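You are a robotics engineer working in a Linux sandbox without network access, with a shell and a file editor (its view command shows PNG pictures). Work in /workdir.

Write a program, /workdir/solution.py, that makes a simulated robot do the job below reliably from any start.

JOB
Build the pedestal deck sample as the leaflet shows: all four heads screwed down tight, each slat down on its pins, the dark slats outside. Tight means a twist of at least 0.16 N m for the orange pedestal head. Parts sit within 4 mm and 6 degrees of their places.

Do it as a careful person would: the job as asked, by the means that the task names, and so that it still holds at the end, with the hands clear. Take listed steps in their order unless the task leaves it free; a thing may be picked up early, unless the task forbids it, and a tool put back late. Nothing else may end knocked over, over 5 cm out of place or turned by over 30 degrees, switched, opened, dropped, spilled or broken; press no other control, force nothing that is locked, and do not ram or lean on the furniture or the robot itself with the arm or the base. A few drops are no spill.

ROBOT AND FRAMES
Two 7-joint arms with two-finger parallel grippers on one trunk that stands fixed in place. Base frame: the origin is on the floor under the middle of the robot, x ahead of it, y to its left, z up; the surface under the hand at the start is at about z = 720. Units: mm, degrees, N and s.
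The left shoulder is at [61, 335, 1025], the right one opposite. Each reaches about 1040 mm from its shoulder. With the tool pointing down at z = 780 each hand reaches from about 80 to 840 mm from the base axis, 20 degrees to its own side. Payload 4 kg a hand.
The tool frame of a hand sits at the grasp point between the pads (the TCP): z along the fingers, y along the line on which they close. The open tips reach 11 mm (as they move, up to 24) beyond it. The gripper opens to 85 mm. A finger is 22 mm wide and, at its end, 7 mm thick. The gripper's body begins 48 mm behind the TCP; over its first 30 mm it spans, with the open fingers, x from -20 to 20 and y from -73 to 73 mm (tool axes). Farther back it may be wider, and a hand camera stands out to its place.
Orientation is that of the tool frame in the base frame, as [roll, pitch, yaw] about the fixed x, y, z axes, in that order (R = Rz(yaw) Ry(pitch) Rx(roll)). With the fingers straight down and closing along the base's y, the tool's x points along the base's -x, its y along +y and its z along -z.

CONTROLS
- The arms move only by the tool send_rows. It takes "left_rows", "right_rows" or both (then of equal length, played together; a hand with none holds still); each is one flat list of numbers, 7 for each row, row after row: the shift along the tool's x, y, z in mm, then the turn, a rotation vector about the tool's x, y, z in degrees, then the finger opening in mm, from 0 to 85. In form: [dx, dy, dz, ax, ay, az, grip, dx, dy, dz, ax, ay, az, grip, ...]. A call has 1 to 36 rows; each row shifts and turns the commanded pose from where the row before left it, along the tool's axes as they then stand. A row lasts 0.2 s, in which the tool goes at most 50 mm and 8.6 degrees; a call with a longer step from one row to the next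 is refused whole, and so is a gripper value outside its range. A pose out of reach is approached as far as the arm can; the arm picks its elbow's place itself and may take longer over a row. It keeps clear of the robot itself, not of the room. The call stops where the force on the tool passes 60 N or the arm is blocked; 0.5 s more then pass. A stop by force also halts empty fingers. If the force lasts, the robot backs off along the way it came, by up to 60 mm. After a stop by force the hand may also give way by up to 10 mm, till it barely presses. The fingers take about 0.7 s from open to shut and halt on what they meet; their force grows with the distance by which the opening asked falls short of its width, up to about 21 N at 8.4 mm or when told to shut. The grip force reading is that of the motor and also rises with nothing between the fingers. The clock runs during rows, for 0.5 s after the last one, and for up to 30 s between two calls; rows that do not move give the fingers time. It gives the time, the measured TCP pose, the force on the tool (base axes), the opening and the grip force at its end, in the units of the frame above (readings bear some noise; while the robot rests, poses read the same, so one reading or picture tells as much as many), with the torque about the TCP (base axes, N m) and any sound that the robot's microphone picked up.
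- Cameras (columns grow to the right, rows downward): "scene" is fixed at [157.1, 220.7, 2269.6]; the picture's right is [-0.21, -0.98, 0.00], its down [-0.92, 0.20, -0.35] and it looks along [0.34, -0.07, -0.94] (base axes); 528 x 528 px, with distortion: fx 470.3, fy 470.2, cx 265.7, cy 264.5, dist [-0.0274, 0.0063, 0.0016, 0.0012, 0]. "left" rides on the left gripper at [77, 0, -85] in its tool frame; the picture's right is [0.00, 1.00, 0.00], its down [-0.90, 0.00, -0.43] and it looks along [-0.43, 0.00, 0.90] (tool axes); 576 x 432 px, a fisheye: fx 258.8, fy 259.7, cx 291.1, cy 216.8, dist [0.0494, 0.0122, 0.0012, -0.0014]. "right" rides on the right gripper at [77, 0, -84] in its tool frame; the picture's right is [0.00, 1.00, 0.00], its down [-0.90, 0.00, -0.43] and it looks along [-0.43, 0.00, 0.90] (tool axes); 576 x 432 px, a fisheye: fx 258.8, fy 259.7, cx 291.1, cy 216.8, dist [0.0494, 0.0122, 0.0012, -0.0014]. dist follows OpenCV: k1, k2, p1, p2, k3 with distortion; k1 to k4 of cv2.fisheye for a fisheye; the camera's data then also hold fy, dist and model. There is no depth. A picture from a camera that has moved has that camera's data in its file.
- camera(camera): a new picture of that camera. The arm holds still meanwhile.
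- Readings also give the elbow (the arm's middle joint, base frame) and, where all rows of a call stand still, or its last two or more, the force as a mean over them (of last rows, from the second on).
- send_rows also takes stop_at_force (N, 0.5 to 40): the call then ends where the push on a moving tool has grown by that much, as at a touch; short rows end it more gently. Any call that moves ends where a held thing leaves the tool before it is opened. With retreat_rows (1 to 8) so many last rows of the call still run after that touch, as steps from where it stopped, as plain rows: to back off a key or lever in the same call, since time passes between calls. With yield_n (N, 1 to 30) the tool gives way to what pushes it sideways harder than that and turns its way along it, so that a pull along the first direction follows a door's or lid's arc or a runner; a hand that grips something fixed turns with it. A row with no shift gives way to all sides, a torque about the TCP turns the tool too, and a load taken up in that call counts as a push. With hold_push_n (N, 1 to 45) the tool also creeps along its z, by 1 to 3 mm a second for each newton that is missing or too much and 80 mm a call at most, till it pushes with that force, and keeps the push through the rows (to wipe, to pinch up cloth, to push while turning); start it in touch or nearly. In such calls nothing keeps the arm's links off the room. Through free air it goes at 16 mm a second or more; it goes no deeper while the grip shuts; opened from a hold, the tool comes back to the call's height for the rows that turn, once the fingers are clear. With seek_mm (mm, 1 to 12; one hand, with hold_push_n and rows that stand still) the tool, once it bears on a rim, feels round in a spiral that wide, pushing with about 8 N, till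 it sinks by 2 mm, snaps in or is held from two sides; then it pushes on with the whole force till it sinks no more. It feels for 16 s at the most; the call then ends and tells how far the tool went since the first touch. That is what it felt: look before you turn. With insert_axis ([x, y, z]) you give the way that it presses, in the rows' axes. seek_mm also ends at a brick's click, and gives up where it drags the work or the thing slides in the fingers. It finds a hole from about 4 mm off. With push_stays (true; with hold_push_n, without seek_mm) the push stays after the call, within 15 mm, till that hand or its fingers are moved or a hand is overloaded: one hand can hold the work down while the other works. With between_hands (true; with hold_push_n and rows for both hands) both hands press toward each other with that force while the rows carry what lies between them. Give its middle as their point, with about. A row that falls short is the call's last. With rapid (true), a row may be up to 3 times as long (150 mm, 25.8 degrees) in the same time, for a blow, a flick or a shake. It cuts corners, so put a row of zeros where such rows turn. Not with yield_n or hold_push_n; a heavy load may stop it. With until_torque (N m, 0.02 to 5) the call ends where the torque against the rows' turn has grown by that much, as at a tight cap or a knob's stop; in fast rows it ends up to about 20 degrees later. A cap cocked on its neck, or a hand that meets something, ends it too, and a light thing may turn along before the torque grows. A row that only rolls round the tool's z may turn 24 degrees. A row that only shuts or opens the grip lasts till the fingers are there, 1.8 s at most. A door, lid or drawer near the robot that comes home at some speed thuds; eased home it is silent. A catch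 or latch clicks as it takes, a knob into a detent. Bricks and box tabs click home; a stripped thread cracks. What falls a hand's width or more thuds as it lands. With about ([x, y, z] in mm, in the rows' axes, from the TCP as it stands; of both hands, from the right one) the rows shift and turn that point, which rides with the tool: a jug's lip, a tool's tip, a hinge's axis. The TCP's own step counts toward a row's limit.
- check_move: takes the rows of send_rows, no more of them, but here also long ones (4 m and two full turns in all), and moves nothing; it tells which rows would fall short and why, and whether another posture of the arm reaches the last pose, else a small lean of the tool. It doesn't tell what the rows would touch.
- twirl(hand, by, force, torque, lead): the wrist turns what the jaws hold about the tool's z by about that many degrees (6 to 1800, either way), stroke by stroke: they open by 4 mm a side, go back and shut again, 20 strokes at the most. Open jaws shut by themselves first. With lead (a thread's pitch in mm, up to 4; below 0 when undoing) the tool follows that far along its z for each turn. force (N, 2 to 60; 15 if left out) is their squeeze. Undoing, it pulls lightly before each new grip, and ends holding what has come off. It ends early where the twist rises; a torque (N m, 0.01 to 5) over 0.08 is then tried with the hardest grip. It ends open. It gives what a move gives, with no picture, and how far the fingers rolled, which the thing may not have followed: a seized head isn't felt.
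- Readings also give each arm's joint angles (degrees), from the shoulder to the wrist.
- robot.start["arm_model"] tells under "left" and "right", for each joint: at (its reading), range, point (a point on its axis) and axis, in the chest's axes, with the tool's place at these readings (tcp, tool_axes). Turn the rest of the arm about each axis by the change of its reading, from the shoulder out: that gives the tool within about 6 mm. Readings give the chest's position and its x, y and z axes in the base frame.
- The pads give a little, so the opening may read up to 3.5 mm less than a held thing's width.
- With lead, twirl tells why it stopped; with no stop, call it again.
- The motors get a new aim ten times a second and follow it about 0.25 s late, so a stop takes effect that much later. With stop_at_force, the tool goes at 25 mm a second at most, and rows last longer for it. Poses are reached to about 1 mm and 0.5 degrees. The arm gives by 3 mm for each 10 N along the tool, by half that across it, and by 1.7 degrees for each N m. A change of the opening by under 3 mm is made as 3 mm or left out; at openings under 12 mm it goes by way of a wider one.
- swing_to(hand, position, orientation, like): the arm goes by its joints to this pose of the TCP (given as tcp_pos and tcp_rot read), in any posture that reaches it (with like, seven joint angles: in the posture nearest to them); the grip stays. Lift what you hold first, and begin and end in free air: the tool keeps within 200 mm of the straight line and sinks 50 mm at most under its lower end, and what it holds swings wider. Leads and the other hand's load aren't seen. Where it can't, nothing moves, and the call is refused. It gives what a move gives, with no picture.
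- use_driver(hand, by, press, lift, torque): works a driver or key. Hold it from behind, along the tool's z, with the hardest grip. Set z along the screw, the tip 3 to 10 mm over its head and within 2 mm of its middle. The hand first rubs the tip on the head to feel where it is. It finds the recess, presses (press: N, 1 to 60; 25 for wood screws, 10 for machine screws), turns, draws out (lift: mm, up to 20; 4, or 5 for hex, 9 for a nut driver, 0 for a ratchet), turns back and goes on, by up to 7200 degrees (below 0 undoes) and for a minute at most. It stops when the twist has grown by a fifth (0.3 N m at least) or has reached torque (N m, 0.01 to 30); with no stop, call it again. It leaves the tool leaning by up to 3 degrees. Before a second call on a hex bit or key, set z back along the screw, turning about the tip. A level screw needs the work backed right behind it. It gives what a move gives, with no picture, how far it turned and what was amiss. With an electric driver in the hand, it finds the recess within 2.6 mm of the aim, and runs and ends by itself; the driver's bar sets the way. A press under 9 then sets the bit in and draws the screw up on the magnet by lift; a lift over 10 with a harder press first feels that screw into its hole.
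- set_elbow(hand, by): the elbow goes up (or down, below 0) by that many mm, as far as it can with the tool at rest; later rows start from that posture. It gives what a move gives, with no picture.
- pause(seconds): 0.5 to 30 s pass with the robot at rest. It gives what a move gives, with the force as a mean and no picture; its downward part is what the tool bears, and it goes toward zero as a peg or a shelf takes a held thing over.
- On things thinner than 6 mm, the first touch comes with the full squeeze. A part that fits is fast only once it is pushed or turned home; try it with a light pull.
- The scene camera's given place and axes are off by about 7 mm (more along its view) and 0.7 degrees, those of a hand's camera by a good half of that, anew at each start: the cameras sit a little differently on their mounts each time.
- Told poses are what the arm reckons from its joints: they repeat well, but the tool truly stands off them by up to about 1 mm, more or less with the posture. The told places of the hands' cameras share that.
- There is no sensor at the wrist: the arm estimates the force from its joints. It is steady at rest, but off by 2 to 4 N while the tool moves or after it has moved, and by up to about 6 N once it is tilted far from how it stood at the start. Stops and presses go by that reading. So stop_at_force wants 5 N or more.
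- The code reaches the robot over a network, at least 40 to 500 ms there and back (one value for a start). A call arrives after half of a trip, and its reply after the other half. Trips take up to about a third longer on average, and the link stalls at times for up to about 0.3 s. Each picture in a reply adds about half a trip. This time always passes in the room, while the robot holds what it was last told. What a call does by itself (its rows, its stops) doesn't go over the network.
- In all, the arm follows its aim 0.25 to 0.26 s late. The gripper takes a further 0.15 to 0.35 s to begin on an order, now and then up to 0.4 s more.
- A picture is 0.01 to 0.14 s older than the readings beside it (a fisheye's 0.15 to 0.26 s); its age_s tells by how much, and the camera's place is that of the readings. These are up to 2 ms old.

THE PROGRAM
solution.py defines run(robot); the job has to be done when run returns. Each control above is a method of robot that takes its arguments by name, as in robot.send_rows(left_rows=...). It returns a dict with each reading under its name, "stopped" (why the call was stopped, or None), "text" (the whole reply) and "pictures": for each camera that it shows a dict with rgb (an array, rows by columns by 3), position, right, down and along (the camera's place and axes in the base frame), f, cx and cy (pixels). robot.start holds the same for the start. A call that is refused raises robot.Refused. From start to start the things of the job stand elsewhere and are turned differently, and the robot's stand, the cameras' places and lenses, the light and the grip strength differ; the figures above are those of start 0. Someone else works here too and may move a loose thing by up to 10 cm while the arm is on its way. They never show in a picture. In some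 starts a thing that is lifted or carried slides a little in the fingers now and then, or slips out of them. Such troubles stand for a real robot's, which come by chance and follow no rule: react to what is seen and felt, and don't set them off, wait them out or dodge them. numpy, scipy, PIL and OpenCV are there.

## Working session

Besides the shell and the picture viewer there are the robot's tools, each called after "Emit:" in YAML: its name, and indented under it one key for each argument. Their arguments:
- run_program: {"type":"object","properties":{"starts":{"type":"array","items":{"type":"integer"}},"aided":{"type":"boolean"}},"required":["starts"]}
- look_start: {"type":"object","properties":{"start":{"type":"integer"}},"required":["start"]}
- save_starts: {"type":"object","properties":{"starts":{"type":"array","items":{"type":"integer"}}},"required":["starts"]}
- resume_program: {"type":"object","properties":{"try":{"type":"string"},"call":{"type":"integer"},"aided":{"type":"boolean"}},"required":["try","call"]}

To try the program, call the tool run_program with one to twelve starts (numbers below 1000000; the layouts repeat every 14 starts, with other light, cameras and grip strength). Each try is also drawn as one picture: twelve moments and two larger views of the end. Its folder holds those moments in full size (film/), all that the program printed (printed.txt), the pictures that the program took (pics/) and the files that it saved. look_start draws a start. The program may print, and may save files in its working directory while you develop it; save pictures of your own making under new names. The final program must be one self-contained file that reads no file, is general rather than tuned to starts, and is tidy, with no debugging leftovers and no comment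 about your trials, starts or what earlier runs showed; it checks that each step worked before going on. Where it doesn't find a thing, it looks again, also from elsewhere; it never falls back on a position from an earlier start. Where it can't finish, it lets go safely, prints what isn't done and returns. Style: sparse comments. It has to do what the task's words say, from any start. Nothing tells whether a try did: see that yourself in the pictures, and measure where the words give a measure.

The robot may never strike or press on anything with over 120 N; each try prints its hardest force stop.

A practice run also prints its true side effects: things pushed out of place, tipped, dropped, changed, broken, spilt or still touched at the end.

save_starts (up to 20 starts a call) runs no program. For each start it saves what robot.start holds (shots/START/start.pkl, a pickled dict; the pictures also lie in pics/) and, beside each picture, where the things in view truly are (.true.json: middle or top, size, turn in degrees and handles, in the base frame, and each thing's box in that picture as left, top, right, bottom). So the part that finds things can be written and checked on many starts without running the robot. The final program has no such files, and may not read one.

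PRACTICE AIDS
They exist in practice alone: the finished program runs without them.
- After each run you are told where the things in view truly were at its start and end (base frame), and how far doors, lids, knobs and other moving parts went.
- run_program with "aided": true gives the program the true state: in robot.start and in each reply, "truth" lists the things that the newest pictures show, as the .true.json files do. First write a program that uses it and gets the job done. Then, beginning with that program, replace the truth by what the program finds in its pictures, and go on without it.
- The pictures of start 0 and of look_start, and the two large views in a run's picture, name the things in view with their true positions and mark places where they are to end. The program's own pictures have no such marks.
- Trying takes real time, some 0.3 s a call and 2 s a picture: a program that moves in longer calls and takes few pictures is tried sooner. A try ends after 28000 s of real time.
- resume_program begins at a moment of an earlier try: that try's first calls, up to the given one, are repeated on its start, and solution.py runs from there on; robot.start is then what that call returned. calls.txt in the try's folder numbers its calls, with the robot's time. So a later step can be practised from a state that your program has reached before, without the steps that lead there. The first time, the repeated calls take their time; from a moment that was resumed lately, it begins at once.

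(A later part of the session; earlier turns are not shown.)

View /workdir/pics/sc0.png

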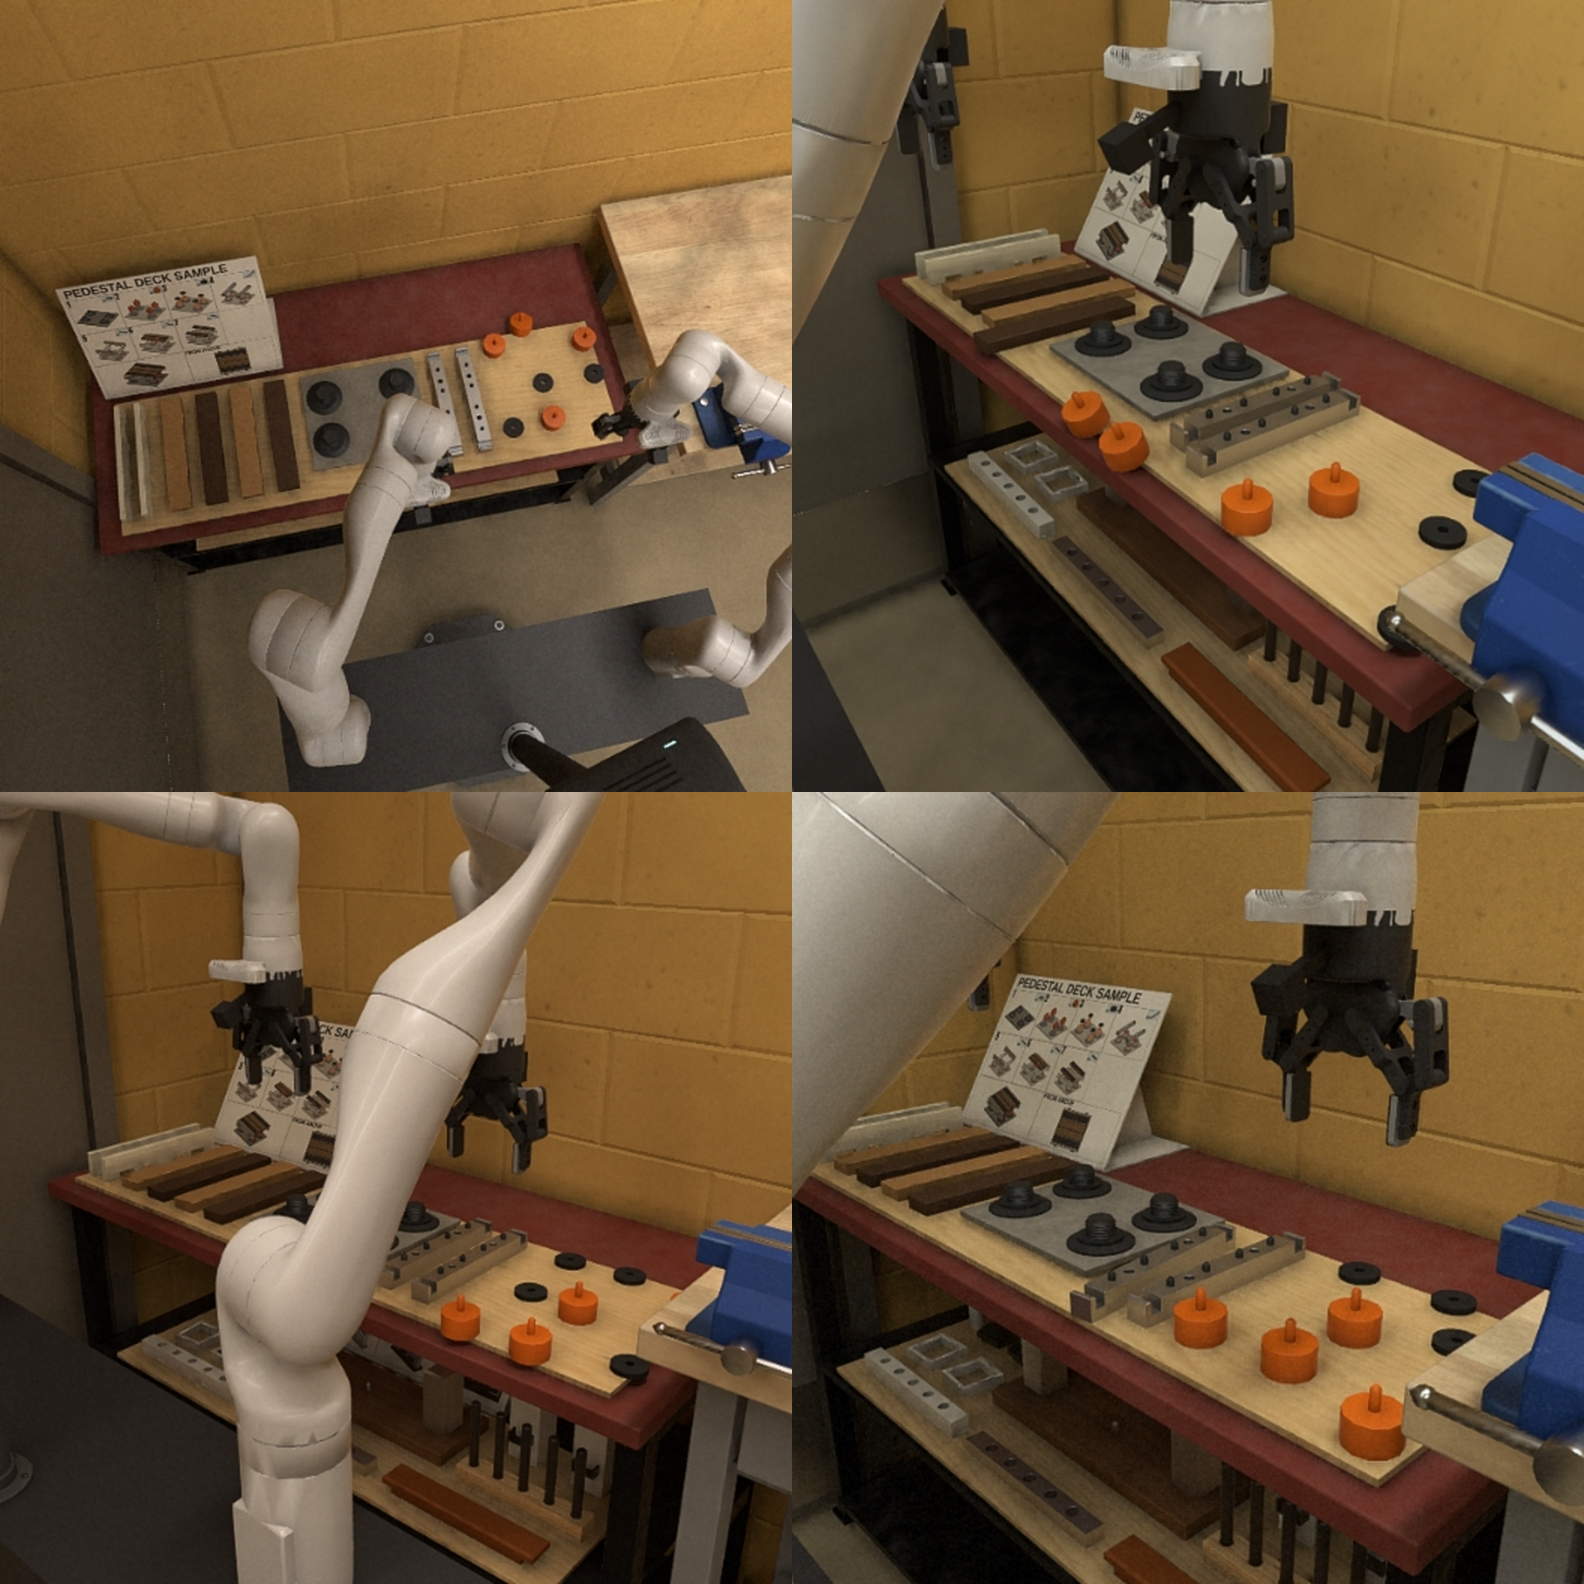

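View /workdir/pics/sc1.png

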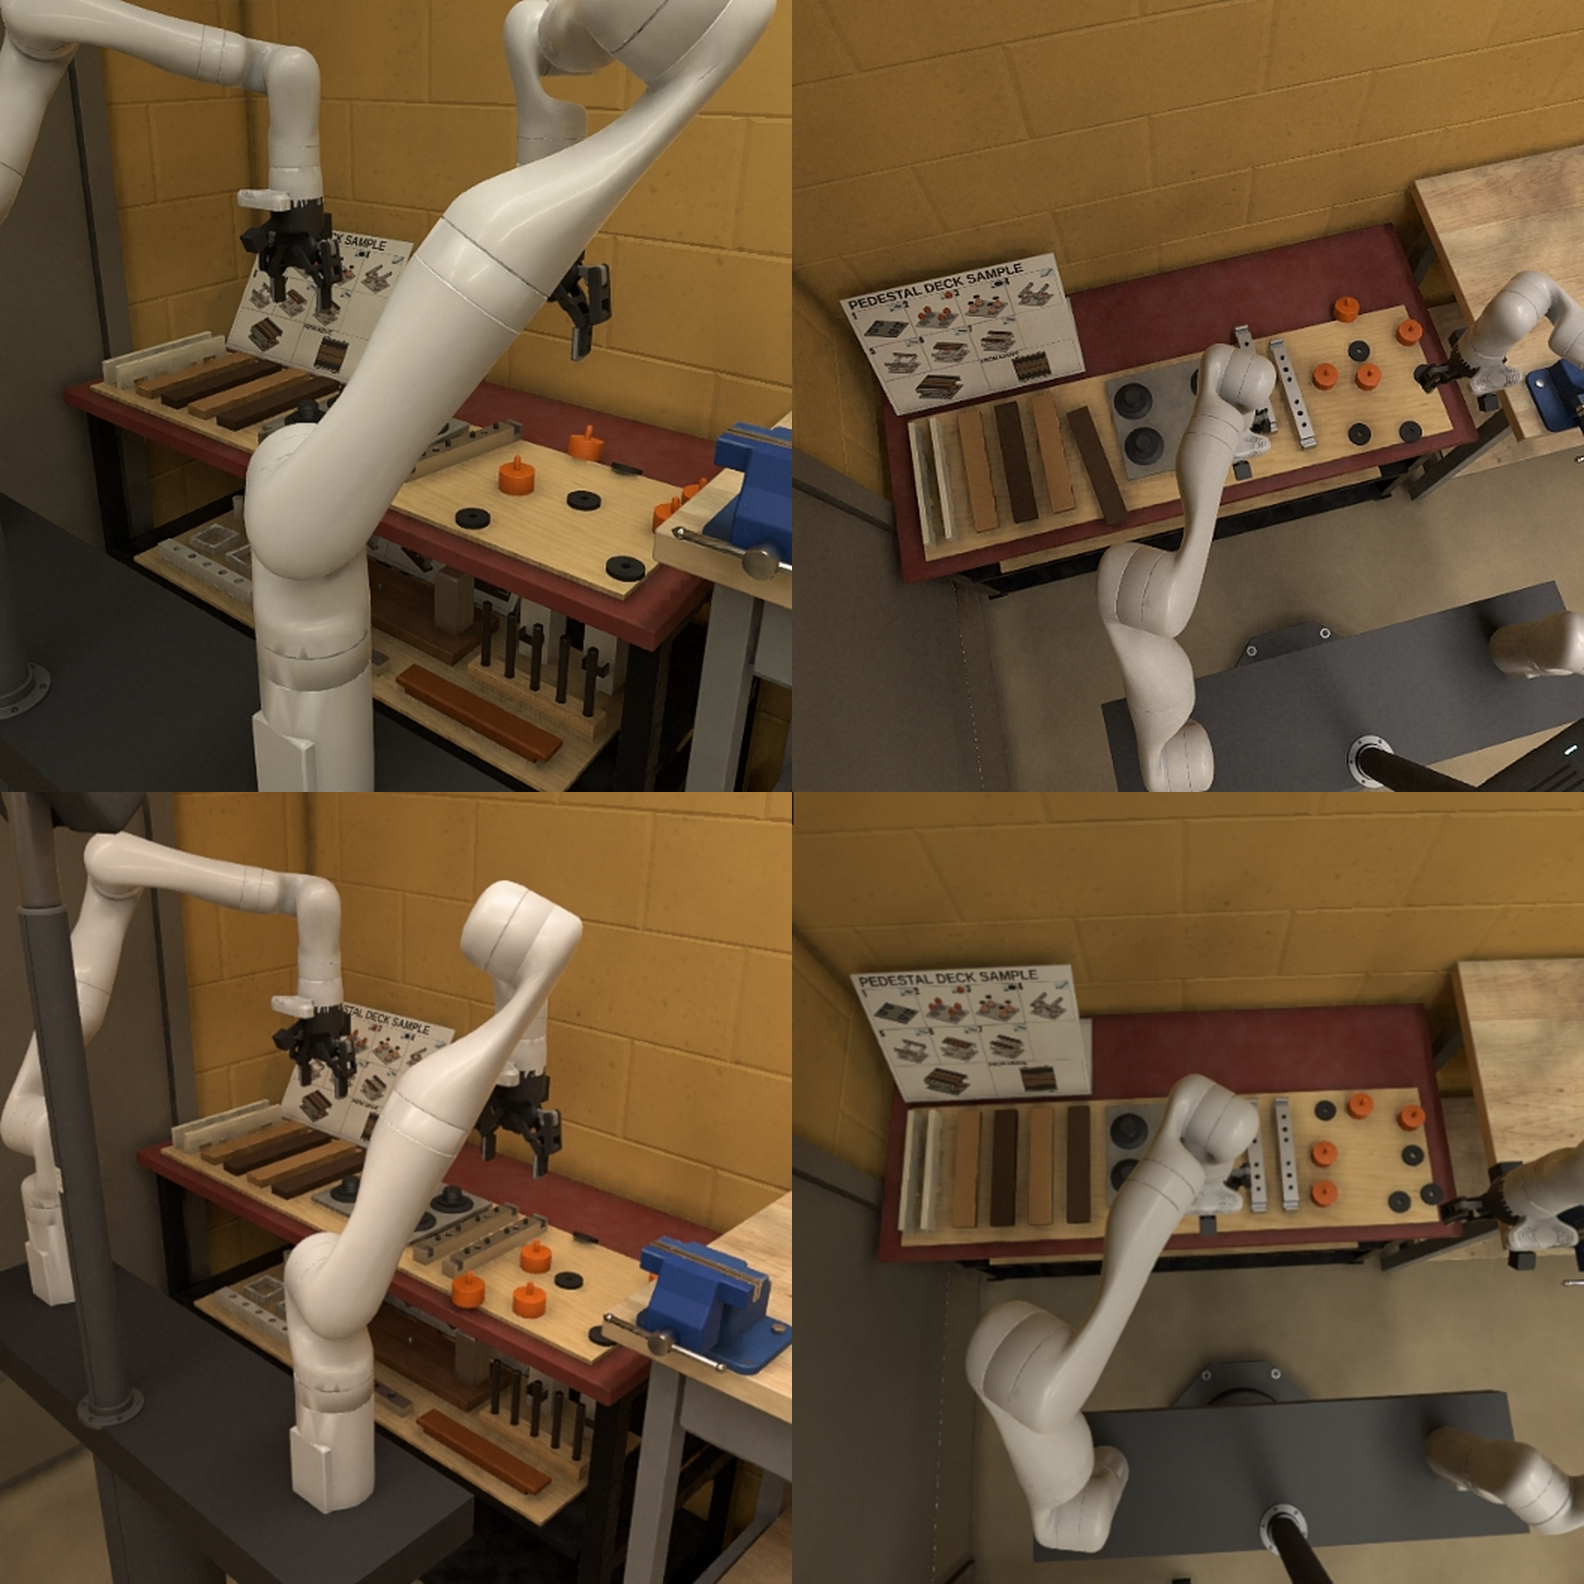

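Emit:
look_start:
  start: 13

```text
clock: 0.0
left_tcp_pos: [526.3, 134.6, 1025.6]
left_tcp_rot: [-180.0, 0.0, -180.0]
left_wrist_force: [0.0, 0.0, 0.0]
left_torque: [0.0, 0.0, 0.0]
left_finger_gap: 85.1
left_gripper_force: 0.0
left_joint angles: [1.2, 33.0, -38.7, 72.3, 20.1, 81.4, 141.8]
left_elbow: [286.1, 332.1, 1380.1]
right_tcp_pos: [519.8, -296.1, 1014.5]
right_tcp_rot: [180.0, 0.0, -180.0]
right_wrist_force: [0.0, 0.0, 0.0]
right_torque: [0.0, 0.0, 0.0]
right_finger_gap: 85.1
right_gripper_force: 0.1
right_joint angles: [-30.8, 34.0, -59.9, 82.9, 29.4, 79.8, 150.1]
right_elbow: [254.1, -456.0, 1377.1]
chest position: [-0.2, 0.1, 1024.7]
chest axes: [[1.0, 0.0, 0.0], [0.0, 1.0, 0.0], [0.0, 0.0, 1.0]]
pictures: runs/002_start13/pics/000_scene.png, runs/002_start13/pics/000_right.png, runs/002_start13/pics/000_left.png
```

```bash
cd /workdir && python3 -c "
from PIL import Image
im=Image.new('RGB',(1728,1000))
im.paste(Image.open('runs/002_start13/pics/000_scene.png').resize((1000,1000),Image.LANCZOS),(0,0))
im.paste(Image.open('runs/002_start13/pics/000_left.png'),(1000,0))
im.paste(Image.open('shots/13/pics/000_left.png'),(1000,440))
im.save('pics/a.png')
"
```

```text
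(no output)
```

View /workdir/pics/a.png

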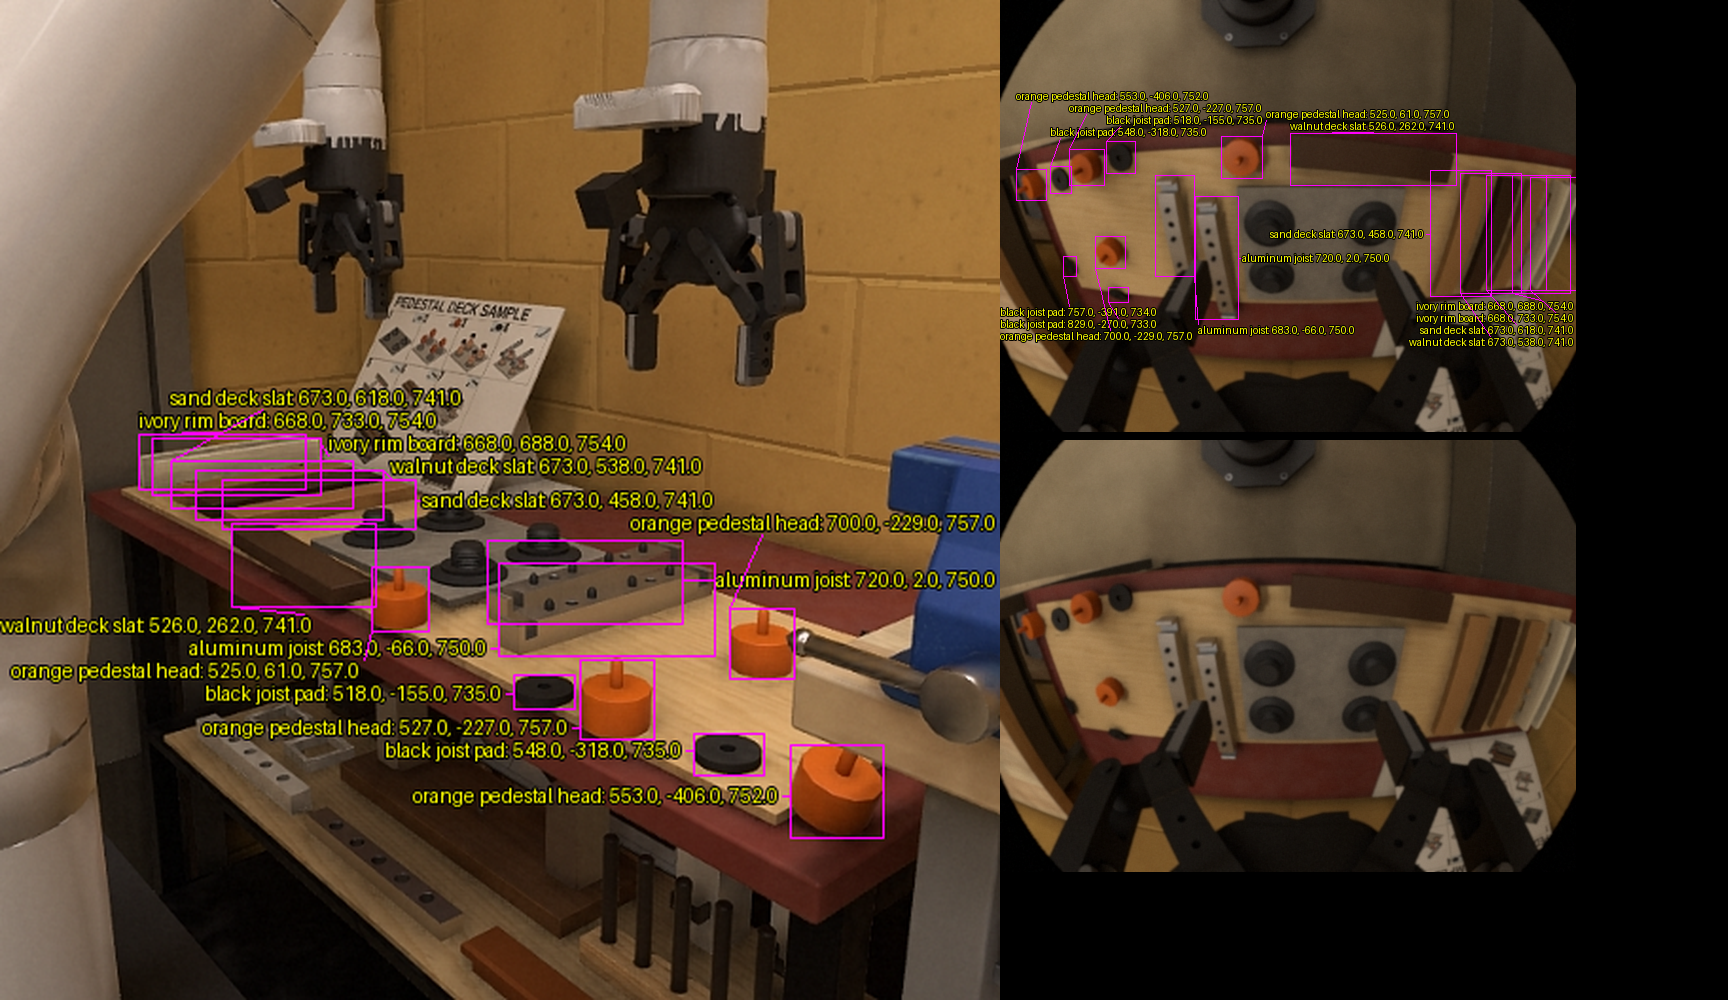

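```bash
mkdir -p /workdir/dev && cd /workdir && cat > dev/base0.py <<'EOF'
import numpy as np, cv2, pickle
from scipy.spatial.transform import Rotation as Rot
DOWN = np.diag([-1., 1., -1.])
def rz(a): return Rot.from_euler('z', a, degrees=True).as_matrix()
def ry(a): return Rot.from_euler('y', a, degrees=True).as_matrix()
def rx(a): return Rot.from_euler('x', a, degrees=True).as_matrix()
class Arm:
    def __init__(s, robot, name):
        s.robot, s.name = robot, name
        s.grip = 85.
        s.take(robot.start)
        s.grip = min(85., s.gap)
    def take(s, r):
        s.r = r
        s.p = np.array(r[s.name+'_tcp_pos'], float)
        s.R = Rot.from_euler('xyz', r[s.name+'_tcp_rot'], degrees=True).as_matrix()
        s.gap = r[s.name+'_finger_gap']; s.f = np.array(r[s.name+'_wrist_force'])
        return r
    def rows(s, way, step=45., turn=8.):
        out = []; p, R = s.p, s.R
        for q, Q, g in way:
            q = np.array(q, float)
            rv = Rot.from_matrix(R.T @ Q).as_rotvec(degrees=True)
            n = int(max(1, np.ceil(np.linalg.norm(q-p)/step), np.ceil(np.linalg.norm(rv)/turn)))
            d = (q-p)/n
            for i in range(n):
                out.append([*(R.T @ d), *(rv/n), g])
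                R = R @ Rot.from_rotvec(rv/n, degrees=True).as_matrix()
            p = q
        return out
    def send(s, rows, **kw):
        for i in range(0, len(rows), 36):
            r = s.take(s.robot.send_rows(**{s.name+'_rows': [float(v) for row in rows[i:i+36] for v in row]}, **kw))
            if r['stopped']: print('STOP', r['stopped']); break
        return r
    def go(s, p, R=None, g=None, step=45., **kw):
        if g is not None: s.grip = g
        R = s.R if R is None else R
        r = s.send(s.rows([(p, R, s.grip)], step), **kw)
        print(s.name, 'go', np.round(p,1), 'err', np.round(s.p-p,1), np.round(Rot.from_matrix(s.R@R.T).as_rotvec(degrees=True),1), 'f', s.f, 'gap', s.gap, 't', r['clock'], r[s.name+'_joint angles'], list(r.get('pictures',{})))
        return r
    def shot(s, tag):
        r = s.robot.camera(camera=s.name)
        pic = dict(r['pictures'][s.name]); pic['p']=s.p; pic['R']=s.R; pic['truth']=r.get('truth'); pic['gap']=s.gap
        pickle.dump(pic, open(tag+'.pkl','wb'))
        return r
EOF
cat dev/base0.py > solution.py; cat >> solution.py <<'EOF'
def run(robot):
    L, R = Arm(robot,'left'), Arm(robot,'right')
    r=L.go([600,550,1050], ry(-35)@DOWN); print(r['text'])
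    r=L.shot('leaf0'); print(r['text']); print(r.keys())
    L.go([760,550,980], ry(-35)@DOWN)
    L.shot('leaf1')
    L.go([660,550,1000], DOWN)
    L.shot('slats')
    L.go([660,700,880], DOWN)
    L.shot('rims')
    L.go([660,180,900], DOWN)
    L.shot('plate')
    R.go([660,-240,900], DOWN)
    R.shot('heads')
    L.go([500,400,1000], DOWN)
    R.go([660,-36,850], DOWN)
    R.shot('joists')
EOF
cat > dev/cam.py <<'EOF'
import numpy as np, cv2
def project(c, P):
    P=np.asarray(P,float); d=P-np.array(c['position'])
    x,y,z=d@np.array(c['right']),d@np.array(c['down']),d@np.array(c['along'])
    k=c['dist']
    if c['model']=='fisheye':
        r=np.hypot(x,y)+1e-9; t=np.arctan2(r,z); t2=t*t
        s=t*(1+t2*(k[0]+t2*(k[1]+t2*(k[2]+t2*k[3]))))/r
        return np.stack([c['cx']+c['f']*x*s,c['cy']+c['fy']*y*s],-1)
    x,y=x/z,y/z; r2=x*x+y*y; s=1+r2*(k[0]+r2*(k[1]+r2*k[4]))
    return np.stack([c['cx']+c['f']*(x*s+2*k[2]*x*y+k[3]*(r2+2*x*x)),c['cy']+c['fy']*(y*s+k[2]*(r2+2*y*y)+2*k[3]*x*y)],-1)
def ray(c,uv):
    uv=np.asarray(uv,float).reshape(-1,2)
    K=np.array([[c['f'],0,c['cx']],[0,c['fy'],c['cy']],[0,0,1]])
    if c['model']=='fisheye':
        x=(uv[:,0]-c['cx'])/c['f'];y=(uv[:,1]-c['cy'])/c['fy'];rd=np.hypot(x,y)+1e-9;t=rd.copy();k=c['dist']
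        for i in range(20):
            t2=t*t;t=rd/(1+t2*(k[0]+t2*(k[1]+t2*(k[2]+t2*k[3]))))
        v=np.stack([x/rd*np.sin(t),y/rd*np.sin(t),np.cos(t)],-1)
    else:
        n=cv2.undistortPoints(uv[:,None],K,np.array(c['dist'],float))[:,0]; v=np.c_[n,np.ones(len(n))]
    v=v@np.array([c['right'],c['down'],c['along']]); return v/np.linalg.norm(v,axis=1,keepdims=True)
def onz(c,uv,z):
    v=ray(c,uv);p=np.array(c['position']);return p+v*((z-p[2])/v[:,2])[:,None]
def tri(obs):
    A=np.zeros((3,3));b=np.zeros(3)
    for c,uv in obs:
        v=ray(c,uv)[0];M=np.eye(3)-np.outer(v,v);A+=M;b+=M@np.array(c['position'])
    return np.linalg.solve(A,b)
EOF
python3 -c "
import sys,json; sys.path.insert(0,'dev')
from cam import *
c0=json.load(open('shots/0/pics/000_scene.json'));c3=json.load(open('shots/3/pics/000_scene.json'))
f=lambda x,y:(x/1.5,y/1.5)
print(tri([(c0,f(55,289)),(c3,f(1018-792,975-792))]))
print(tri([(c0,f(257,256)),(c3,f(1172-792,993-792))]))
print(tri([(c0,f(282,370)),(c3,f(1105-792,1170-792))]))
print(onz(c0,[f(104,399),f(98,555),f(578,245),f(600,462),f(85,330)],720))
print(onz(c0,[f(114,405),f(122,532),f(585,322)],731))
print(tri([(c0,f(652,390)),(c3,f(1410-792,1385-792))]))
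"
```

```text
[993.9724796  771.57279308 987.95679593]
[986.83849448 347.40833378 991.06689641]
[841.35448189 355.42775853 728.69777623]
[[ 856.5612011   780.37187919  720.        ]
 [ 495.02361741  817.63036282  720.        ]
 [1025.75447641 -432.70926609  720.        ]
 [ 467.65272786 -312.49860658  720.        ]
 [1047.68043618  814.82479051  720.        ]]
[[ 831.65283834  754.35564567  731.        ]
 [ 531.64597638  758.29134183  731.        ]
 [ 807.96978777 -380.24401614  731.        ]]
[ 552.7358214  -411.99267542  825.88549833]
```

```bash
cd /workdir && cat dev/base0.py > solution.py; cat >> solution.py <<'EOF'
def run(robot):
    L, R = Arm(robot,'left'), Arm(robot,'right')
    T=ry(-35)@DOWN
    r=L.go([700,550,1020], T); print(r['text'])
    n=np.array([-.87,0,.5]); up=np.array([.5,0,.87]); c=np.array([915,560,860.])
    L.go(c+n*130+up*20, T)
    r=L.shot('leaf0'); print(r['text']); print(r.keys())
    i=0
    for v in (80,0):
        for y in (130,0,-130):
            L.go(c+n*50+up*v+[0,y,0], T); i+=1
            L.shot('leaf%d'%i)
    L.go([660,550,1000], DOWN)
    L.shot('slats')
    L.go([660,680,880], DOWN)
    L.shot('rims')
    L.go([660,580,840], DOWN)
    L.shot('rims2')
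    L.go([660,180,900], DOWN)
    L.shot('plate')
    R.go([660,-240,900], DOWN)
    R.shot('heads')
    L.go([500,400,1000], DOWN)
    R.go([660,-36,850], DOWN)
    R.shot('joists')
EOF
```

```text
(no output)
```

Emit:
run_program:
  starts: [2]
  aided: true

```text
start 2: the program ran to its end; ended at 32 s after 28 calls; force stops 0; side effects: none; picture: runs/003_start2/film.png
truly, at the start (base frame, mm): black joist pad middle [667.0, -177.0, 735.0], turned -139.0 degrees; black joist pad middle [576.0, -379.0, 735.0], turned -5.0 degrees; black joist pad middle [795.0, -166.0, 735.0], turned 42.0 degrees; black joist pad middle [807.0, -260.0, 735.0], turned -48.0 degrees; aluminum joist middle [673.0, -2.0, 750.0], turned -90.0 degrees; ivory rim board middle [668.0, 688.0, 754.0], turned 0.0 degrees; aluminum joist middle [673.0, -70.0, 750.0], turned -90.0 degrees; ivory rim board middle [668.0, 733.0, 754.0], turned 0.0 degrees; walnut deck slat middle [673.0, 378.0, 741.0], turned 0.0 degrees; sand deck slat middle [673.0, 458.0, 741.0], turned 0.0 degrees; sand deck slat middle [673.0, 618.0, 741.0], turned 0.0 degrees; walnut deck slat middle [673.0, 538.0, 741.0], turned 0.0 degrees; orange pedestal head middle [518.0, -162.0, 757.0], turned -8.0 degrees; orange pedestal head middle [526.0, -266.0, 757.0], turned -174.0 degrees; orange pedestal head middle [654.0, -260.0, 757.0], turned 78.0 degrees; orange pedestal head middle [745.0, -381.0, 757.0], turned 22.0 degrees
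truly, at the end (base frame, mm): black joist pad middle [667.0, -177.0, 735.0], turned -139.0 degrees; black joist pad middle [576.0, -379.0, 735.0], turned -5.0 degrees; black joist pad middle [795.0, -166.0, 735.0], turned 42.0 degrees; black joist pad middle [807.0, -260.0, 735.0], turned -48.0 degrees; aluminum joist middle [673.0, -2.0, 750.0], turned -90.0 degrees; ivory rim board middle [668.0, 688.0, 754.0], turned 0.0 degrees; aluminum joist middle [673.0, -70.0, 750.0], turned -90.0 degrees; ivory rim board middle [668.0, 733.0, 754.0], turned 0.0 degrees; walnut deck slat middle [673.0, 378.0, 741.0], turned 0.0 degrees; sand deck slat middle [673.0, 458.0, 741.0], turned 0.0 degrees; sand deck slat middle [673.0, 618.0, 741.0], turned 0.0 degrees; walnut deck slat middle [673.0, 538.0, 741.0], turned 0.0 degrees; orange pedestal head middle [518.0, -162.0, 757.0], turned -8.0 degrees; orange pedestal head middle [526.0, -266.0, 757.0], turned -174.0 degrees; orange pedestal head middle [654.0, -260.0, 757.0], turned 78.0 degrees; orange pedestal head middle [745.0, -381.0, 757.0], turned 22.0 degrees
.5, -0.2]
right_torque: [-0.08, -0.12, -0.02]
right_finger_gap: 85.0
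right_gripper_force: 0.0
right_joint angles: [-14.8, 31.5, -49.2, 86.3, 24.4, 73.4, 142.7]
right_elbow: [267.1, -392.0, 1386.1]
left joints allow a turn about the tool's z of: [10.0, -360.0]
chest position: [-0.1, 0.2, 1024.8]
chest axes: [[1.0, 0.0, 0.0], [0.0, 1.0, 0.0], [0.0, 0.0, 1.0]]
left go [811.9 560.  942.4] err [-1.3  2.4  0.8] [ 0.  -0.   0.1] f [-2.4  3.2 -0.4] gap 85.0 t 6.0 [-43.2, 61.3, -58.9, 57.7, 52.2, 47.8, 174.9] []
taken
dict_keys(['stopped', 'text', 'taken', 'truth', 'pictures'])
left go [911.5 690.  954.6] err [-76.8 -99.5  -9. ] [-0.1  0.1 -0.1] f [-2.2  1.7  0.1] gap 85.0 t 8.5 [-42.4, 77.8, -97.2, 45.7, 88.8, 68.7, 175.3] []
left go [911.5 560.  954.6] err [-72.6  28.4  -8.5] [-0.2 -0.  -0.1] f [-2.2  2.8 -0.9] gap 85.0 t 9.3 [-41.4, 78.9, -100.3, 44.6, 91.9, 70.1, 175.6] []
left go [911.5 430.  954.6] err [ 0.3  2.  -2.9] [0.2 0.  0.3] f [-2.9  3.5 -1.9] gap 85.0 t 11.7 [-21.3, 77.3, -96.1, 31.7, 95.5, 69.6, 168.1] []
left go [871.5 690.  885. ] err [  26.8 -173.9   45.6] [0.2 0.  0.3] f [-2.6  1.5 -0.4] gap 85.0 t 13.7 [-28.5, 79.5, -97.7, 32.2, 93.9, 68.0, 175.2] []
left go [871.5 560.  885. ] err [0.4 0.8 0. ] [-0.1 -0.3 -0.1] f [-3.   1.7  0.3] gap 85.0 t 15.5 [-37.1, 83.2, -96.1, 42.3, 93.4, 64.0, 173.9] []
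left go [871.5 430.  885. ] err [-0.7 -0.3 -0.6] [ 0.1  0.2 -0. ] f [-1.   2.3  0. ] gap 85.0 t 17.1 [-31.1, 81.7, -93.2, 54.1, 99.7, 65.6, 154.2] []
left go [ 660  550 1000] err [ 7.9 -3.2 -6.5] [-0.2 -1.5  0.6] f [-0.9  1.9  0.7] gap 85.0 t 20.0 [-34.0, 73.0, -113.2, 36.5, 98.3, 115.8, 175.4] []
left go [660 680 880] err [   5.7 -124.1  106.3] [-0.1 -1.6  1.1] f [-3.1  4.3 -0.5] gap 85.0 t 20.8 [-35.3, 73.7, -112.9, 37.6, 98.0, 115.2, 175.2] []
left go [660 580 840] err [-0.5 -0.5  0.1] [-0.2 -0.2  0.2] f [-1.3  0.6  0. ] gap 85.0 t 22.2 [-43.5, 81.8, -95.7, 51.0, 87.0, 99.4, 171.6] []
left go [660 180 900] err [-0.2  2.1  0.2] [-0.2  0.2  0. ] f [-3.3  1.9 -3. ] gap 85.0 t 25.4 [-10.0, 74.3, -92.6, 56.3, 78.0, 100.8, 132.2] []
right go [ 660 -240  900] err [ 0.9 -0.1 -0.1] [ 0.   0.2 -0. ] f [-1.1  0.7  0. ] gap 85.0 t 27.1 [-8.6, 53.8, -41.6, 59.8, 33.2, 77.2, 152.5] []
left go [ 500  400 1000] err [ 0.6 -2.3  0.6] [ 0.1  0.1 -0.1] f [-1.9  2.1 -0.8] gap 85.0 t 29.9 [-50.3, 57.7, -99.2, 87.5, 57.7, 99.3, 137.6] []
right go [660 -36 850] err [ 0.2 -0.7  0.5] [0. 0. 0.] f [-0.6  1.1 -0.9] gap 85.0 t 32.2 [14.7, 64.2, -37.8, 43.5, 34.1, 79.9, 139.9] []
```

```bash
cd /workdir && ls runs/003_start2 runs/003_start2/pics; head -30 runs/003_start2/printed.txt; cat runs/003_start2/calls.txt | cut -c1-200 | head; cat > dev/mont.py <<'EOF'
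import sys,pickle
from PIL import Image
def load(f):
    return Image.fromarray(pickle.load(open(f,'rb'))['rgb']) if f.endswith('.pkl') else Image.open(f).convert('RGB')
def mont(out,files,cols=2,scale=1.5,rot=False,crop=None):
    ims=[load(f) if isinstance(f,str) else Image.fromarray(f) for f in files]
    if crop: ims=[i.crop(crop) for i in ims]
    if rot: ims=[i.rotate(180) for i in ims]
    ims=[i.resize((int(i.width*scale),int(i.height*scale)),Image.LANCZOS) for i in ims]
    w=max(i.width for i in ims);h=max(i.height for i in ims)
    m=Image.new('RGB',(w*min(cols,len(ims)),h*((len(ims)+cols-1)//cols)))
    for k,i in enumerate(ims): m.paste(i,(k%cols*w,k//cols*h))
    m.save(out)
EOF
python3 -c "
import sys; sys.path.insert(0,'dev')
from mont import *
mont('pics/a.png',['runs/003_start2/leaf%d.pkl'%i for i in (0,3,5,6)],rot=True)"
```

```text
runs/003_start2:
calls.txt
film
film.png
heads.pkl
joists.pkl
leaf0.pkl
leaf1.pkl
leaf2.pkl
leaf3.pkl
leaf4.pkl
leaf5.pkl
leaf6.pkl
pics
plate.pkl
printed.txt
rims.pkl
rims2.pkl
slats.pkl
solution.py

runs/003_start2/pics:
000_left.json
000_left.png
000_right.json
000_right.png
000_scene.json
000_scene.png
004_left.json
004_left.png
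006_left.json
006_left.png
008_left.json
008_left.png
011_left.json
011_left.png
013_left.json
013_left.png
015_left.json
015_left.png
018_left.json
018_left.png
020_left.json
020_left.png
022_left.json
022_left.png
025_left.json
025_left.png
027_left.json
027_left.png
029_right.json
029_right.png
033_right.json
033_right.png
left go [ 700  550 1020] err [ 0.4 -1.2 -0.4] [ 0.  -0.   0.1] f [-3.6  2.9 -1. ] gap 85.0 t 3.9 [-55.8, 43.9, -59.3, 78.2, 40.5, 43.6, 174.9] []
clock: 3.9
left_tcp_pos: [700.4, 548.8, 1019.6]
left_tcp_rot: [180.0, 35.0, -179.9]
left_wrist_force: [-3.6, 2.9, -1.0]
left_torque: [-0.2, -0.54, -0.22]
left_finger_gap: 85.0
left_gripper_force: 0.1
left_joint angles: [-55.8, 43.9, -59.3, 78.2, 40.5, 43.6, 174.9]
left_elbow: [215.1, 573.2, 1331.8]
right_tcp_pos: [503.2, -204.6, 989.3]
right_tcp_rot: [-180.0, 0.0, 180.0]
right_wrist_force: [0.2, -0.5, -0.2]
right_torque: [-0.08, -0.12, -0.02]
right_finger_gap: 85.0
right_gripper_force: 0.0
right_joint angles: [-14.8, 31.5, -49.2, 86.3, 24.4, 73.4, 142.7]
right_elbow: [267.1, -392.0, 1386.1]
left joints allow a turn about the tool's z of: [10.0, -360.0]
chest position: [-0.1, 0.2, 1024.8]
chest axes: [[1.0, 0.0, 0.0], [0.0, 1.0, 0.0], [0.0, 0.0, 1.0]]
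left go [811.9 560.  942.4] err [-1.3  2.4  0.8] [ 0.  -0.   0.1] f [-2.4  3.2 -0.4] gap 85.0 t 6.0 [-43.2, 61.3, -58.9, 57.7, 52.2, 47.8, 174.9] []
taken
dict_keys(['stopped', 'text', 'taken', 'truth', 'pictures'])
left go [911.5 690.  954.6] err [-76.8 -99.5  -9. ] [-0.1  0.1 -0.1] f [-2.2  1.7  0.1] gap 85.0 t 8.5 [-42.4, 77.8, -97.2, 45.7, 88.8, 68.7, 175.3] []
left go [911.5 560.  954.6] err [-72.6  28.4  -8.5] [-0.2 -0.  -0.1] f [-2.2  2.8 -0.9] gap 85.0 t 9.3 [-41.4, 78.9, -100.3, 44.6, 91.9, 70.1, 175.6] []
left go [911.5 430.  954.6] err [ 0.3  2.  -2.9] [0.2 0.  0.3] f [-2.9  3.5 -1.9] gap 85.0 t 11.7 [-21.3, 77.3, -96.1, 31.7, 95.5, 69.6, 168.1] []
left go [871.5 690.  885. ] err [  26.8 -173.9   45.6] [0.2 0.  0.3] f [-2.6  1.5 -0.4] gap 85.0 t 13.7 [-28.5, 79.5, -97.7, 32.2, 93.9, 68.0, 175.2] []
left go [871.5 560.  885. ] err [0.4 0.8 0. ] [-0.1 -0.3 -0.1] f [-3.   1.7  0.3] gap 85.0 t 15.5 [-37.1, 83.2, -96.1, 42.3, 93.4, 64.0, 173.9] []
left go [871.5 430.  885. ] err [-0.7 -0.3 -0.6] [ 0.1  0.2 -0. ] f [-1.   2.3  0. ] gap 85.0 t 17.1 [-31.1, 81.7, -93.2, 54.1, 99.7, 65.6, 154.2] []
1 3.9 s send_rows
2 6.0 s send_rows
3 6.1 s camera
4 8.5 s send_rows
5 8.5 s camera
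6 9.3 s send_rows
7 9.4 s camera
8 11.7 s send_rows
9 11.7 s camera
10 13.7 s send_rows
```

View /workdir/pics/a.png

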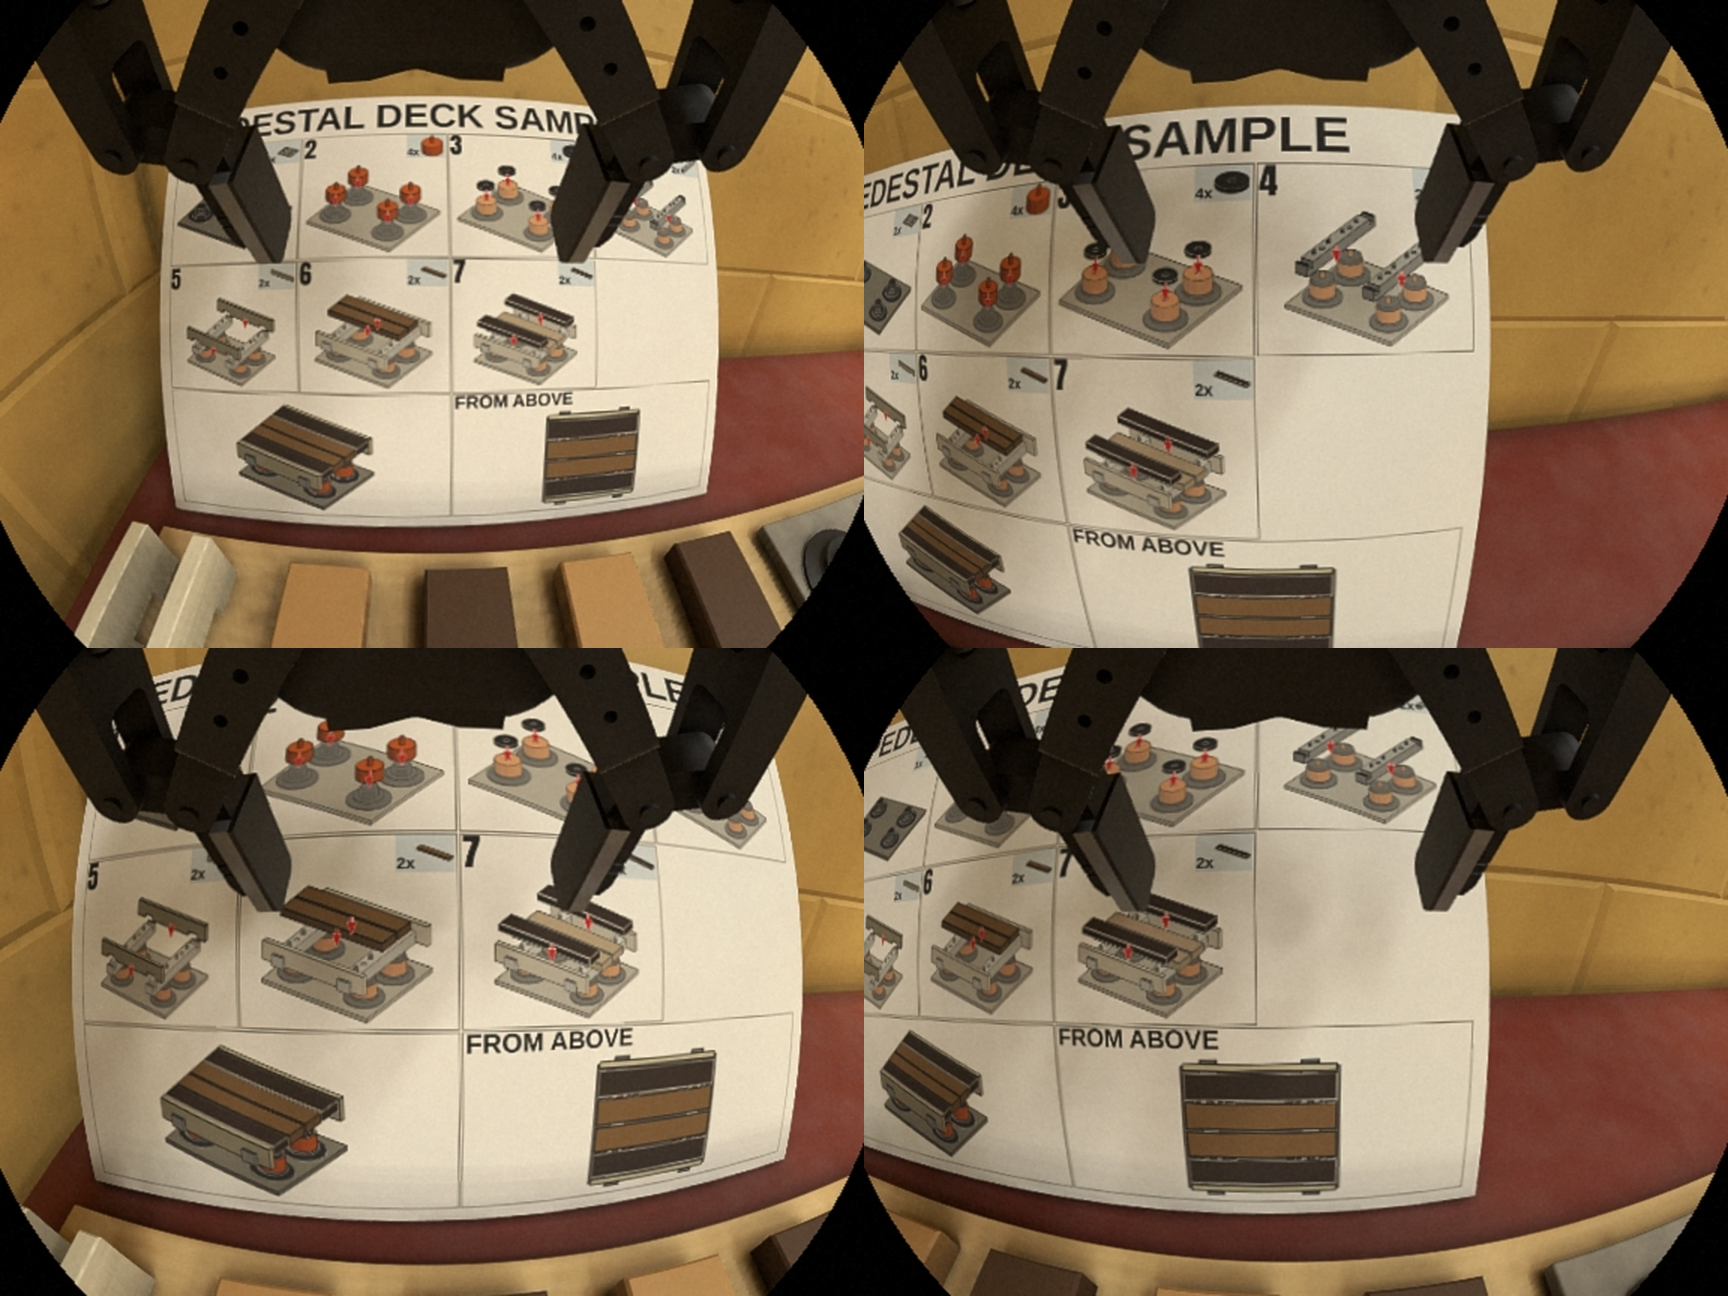

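```bash
cd /workdir && python3 -c "
import sys; sys.path.insert(0,'dev')
from mont import *
mont('pics/a.png',['runs/003_start2/%s.pkl'%i for i in ('rims2','plate','heads','joists')],rot=True,scale=1.7)"
```

```text
(no output)
```

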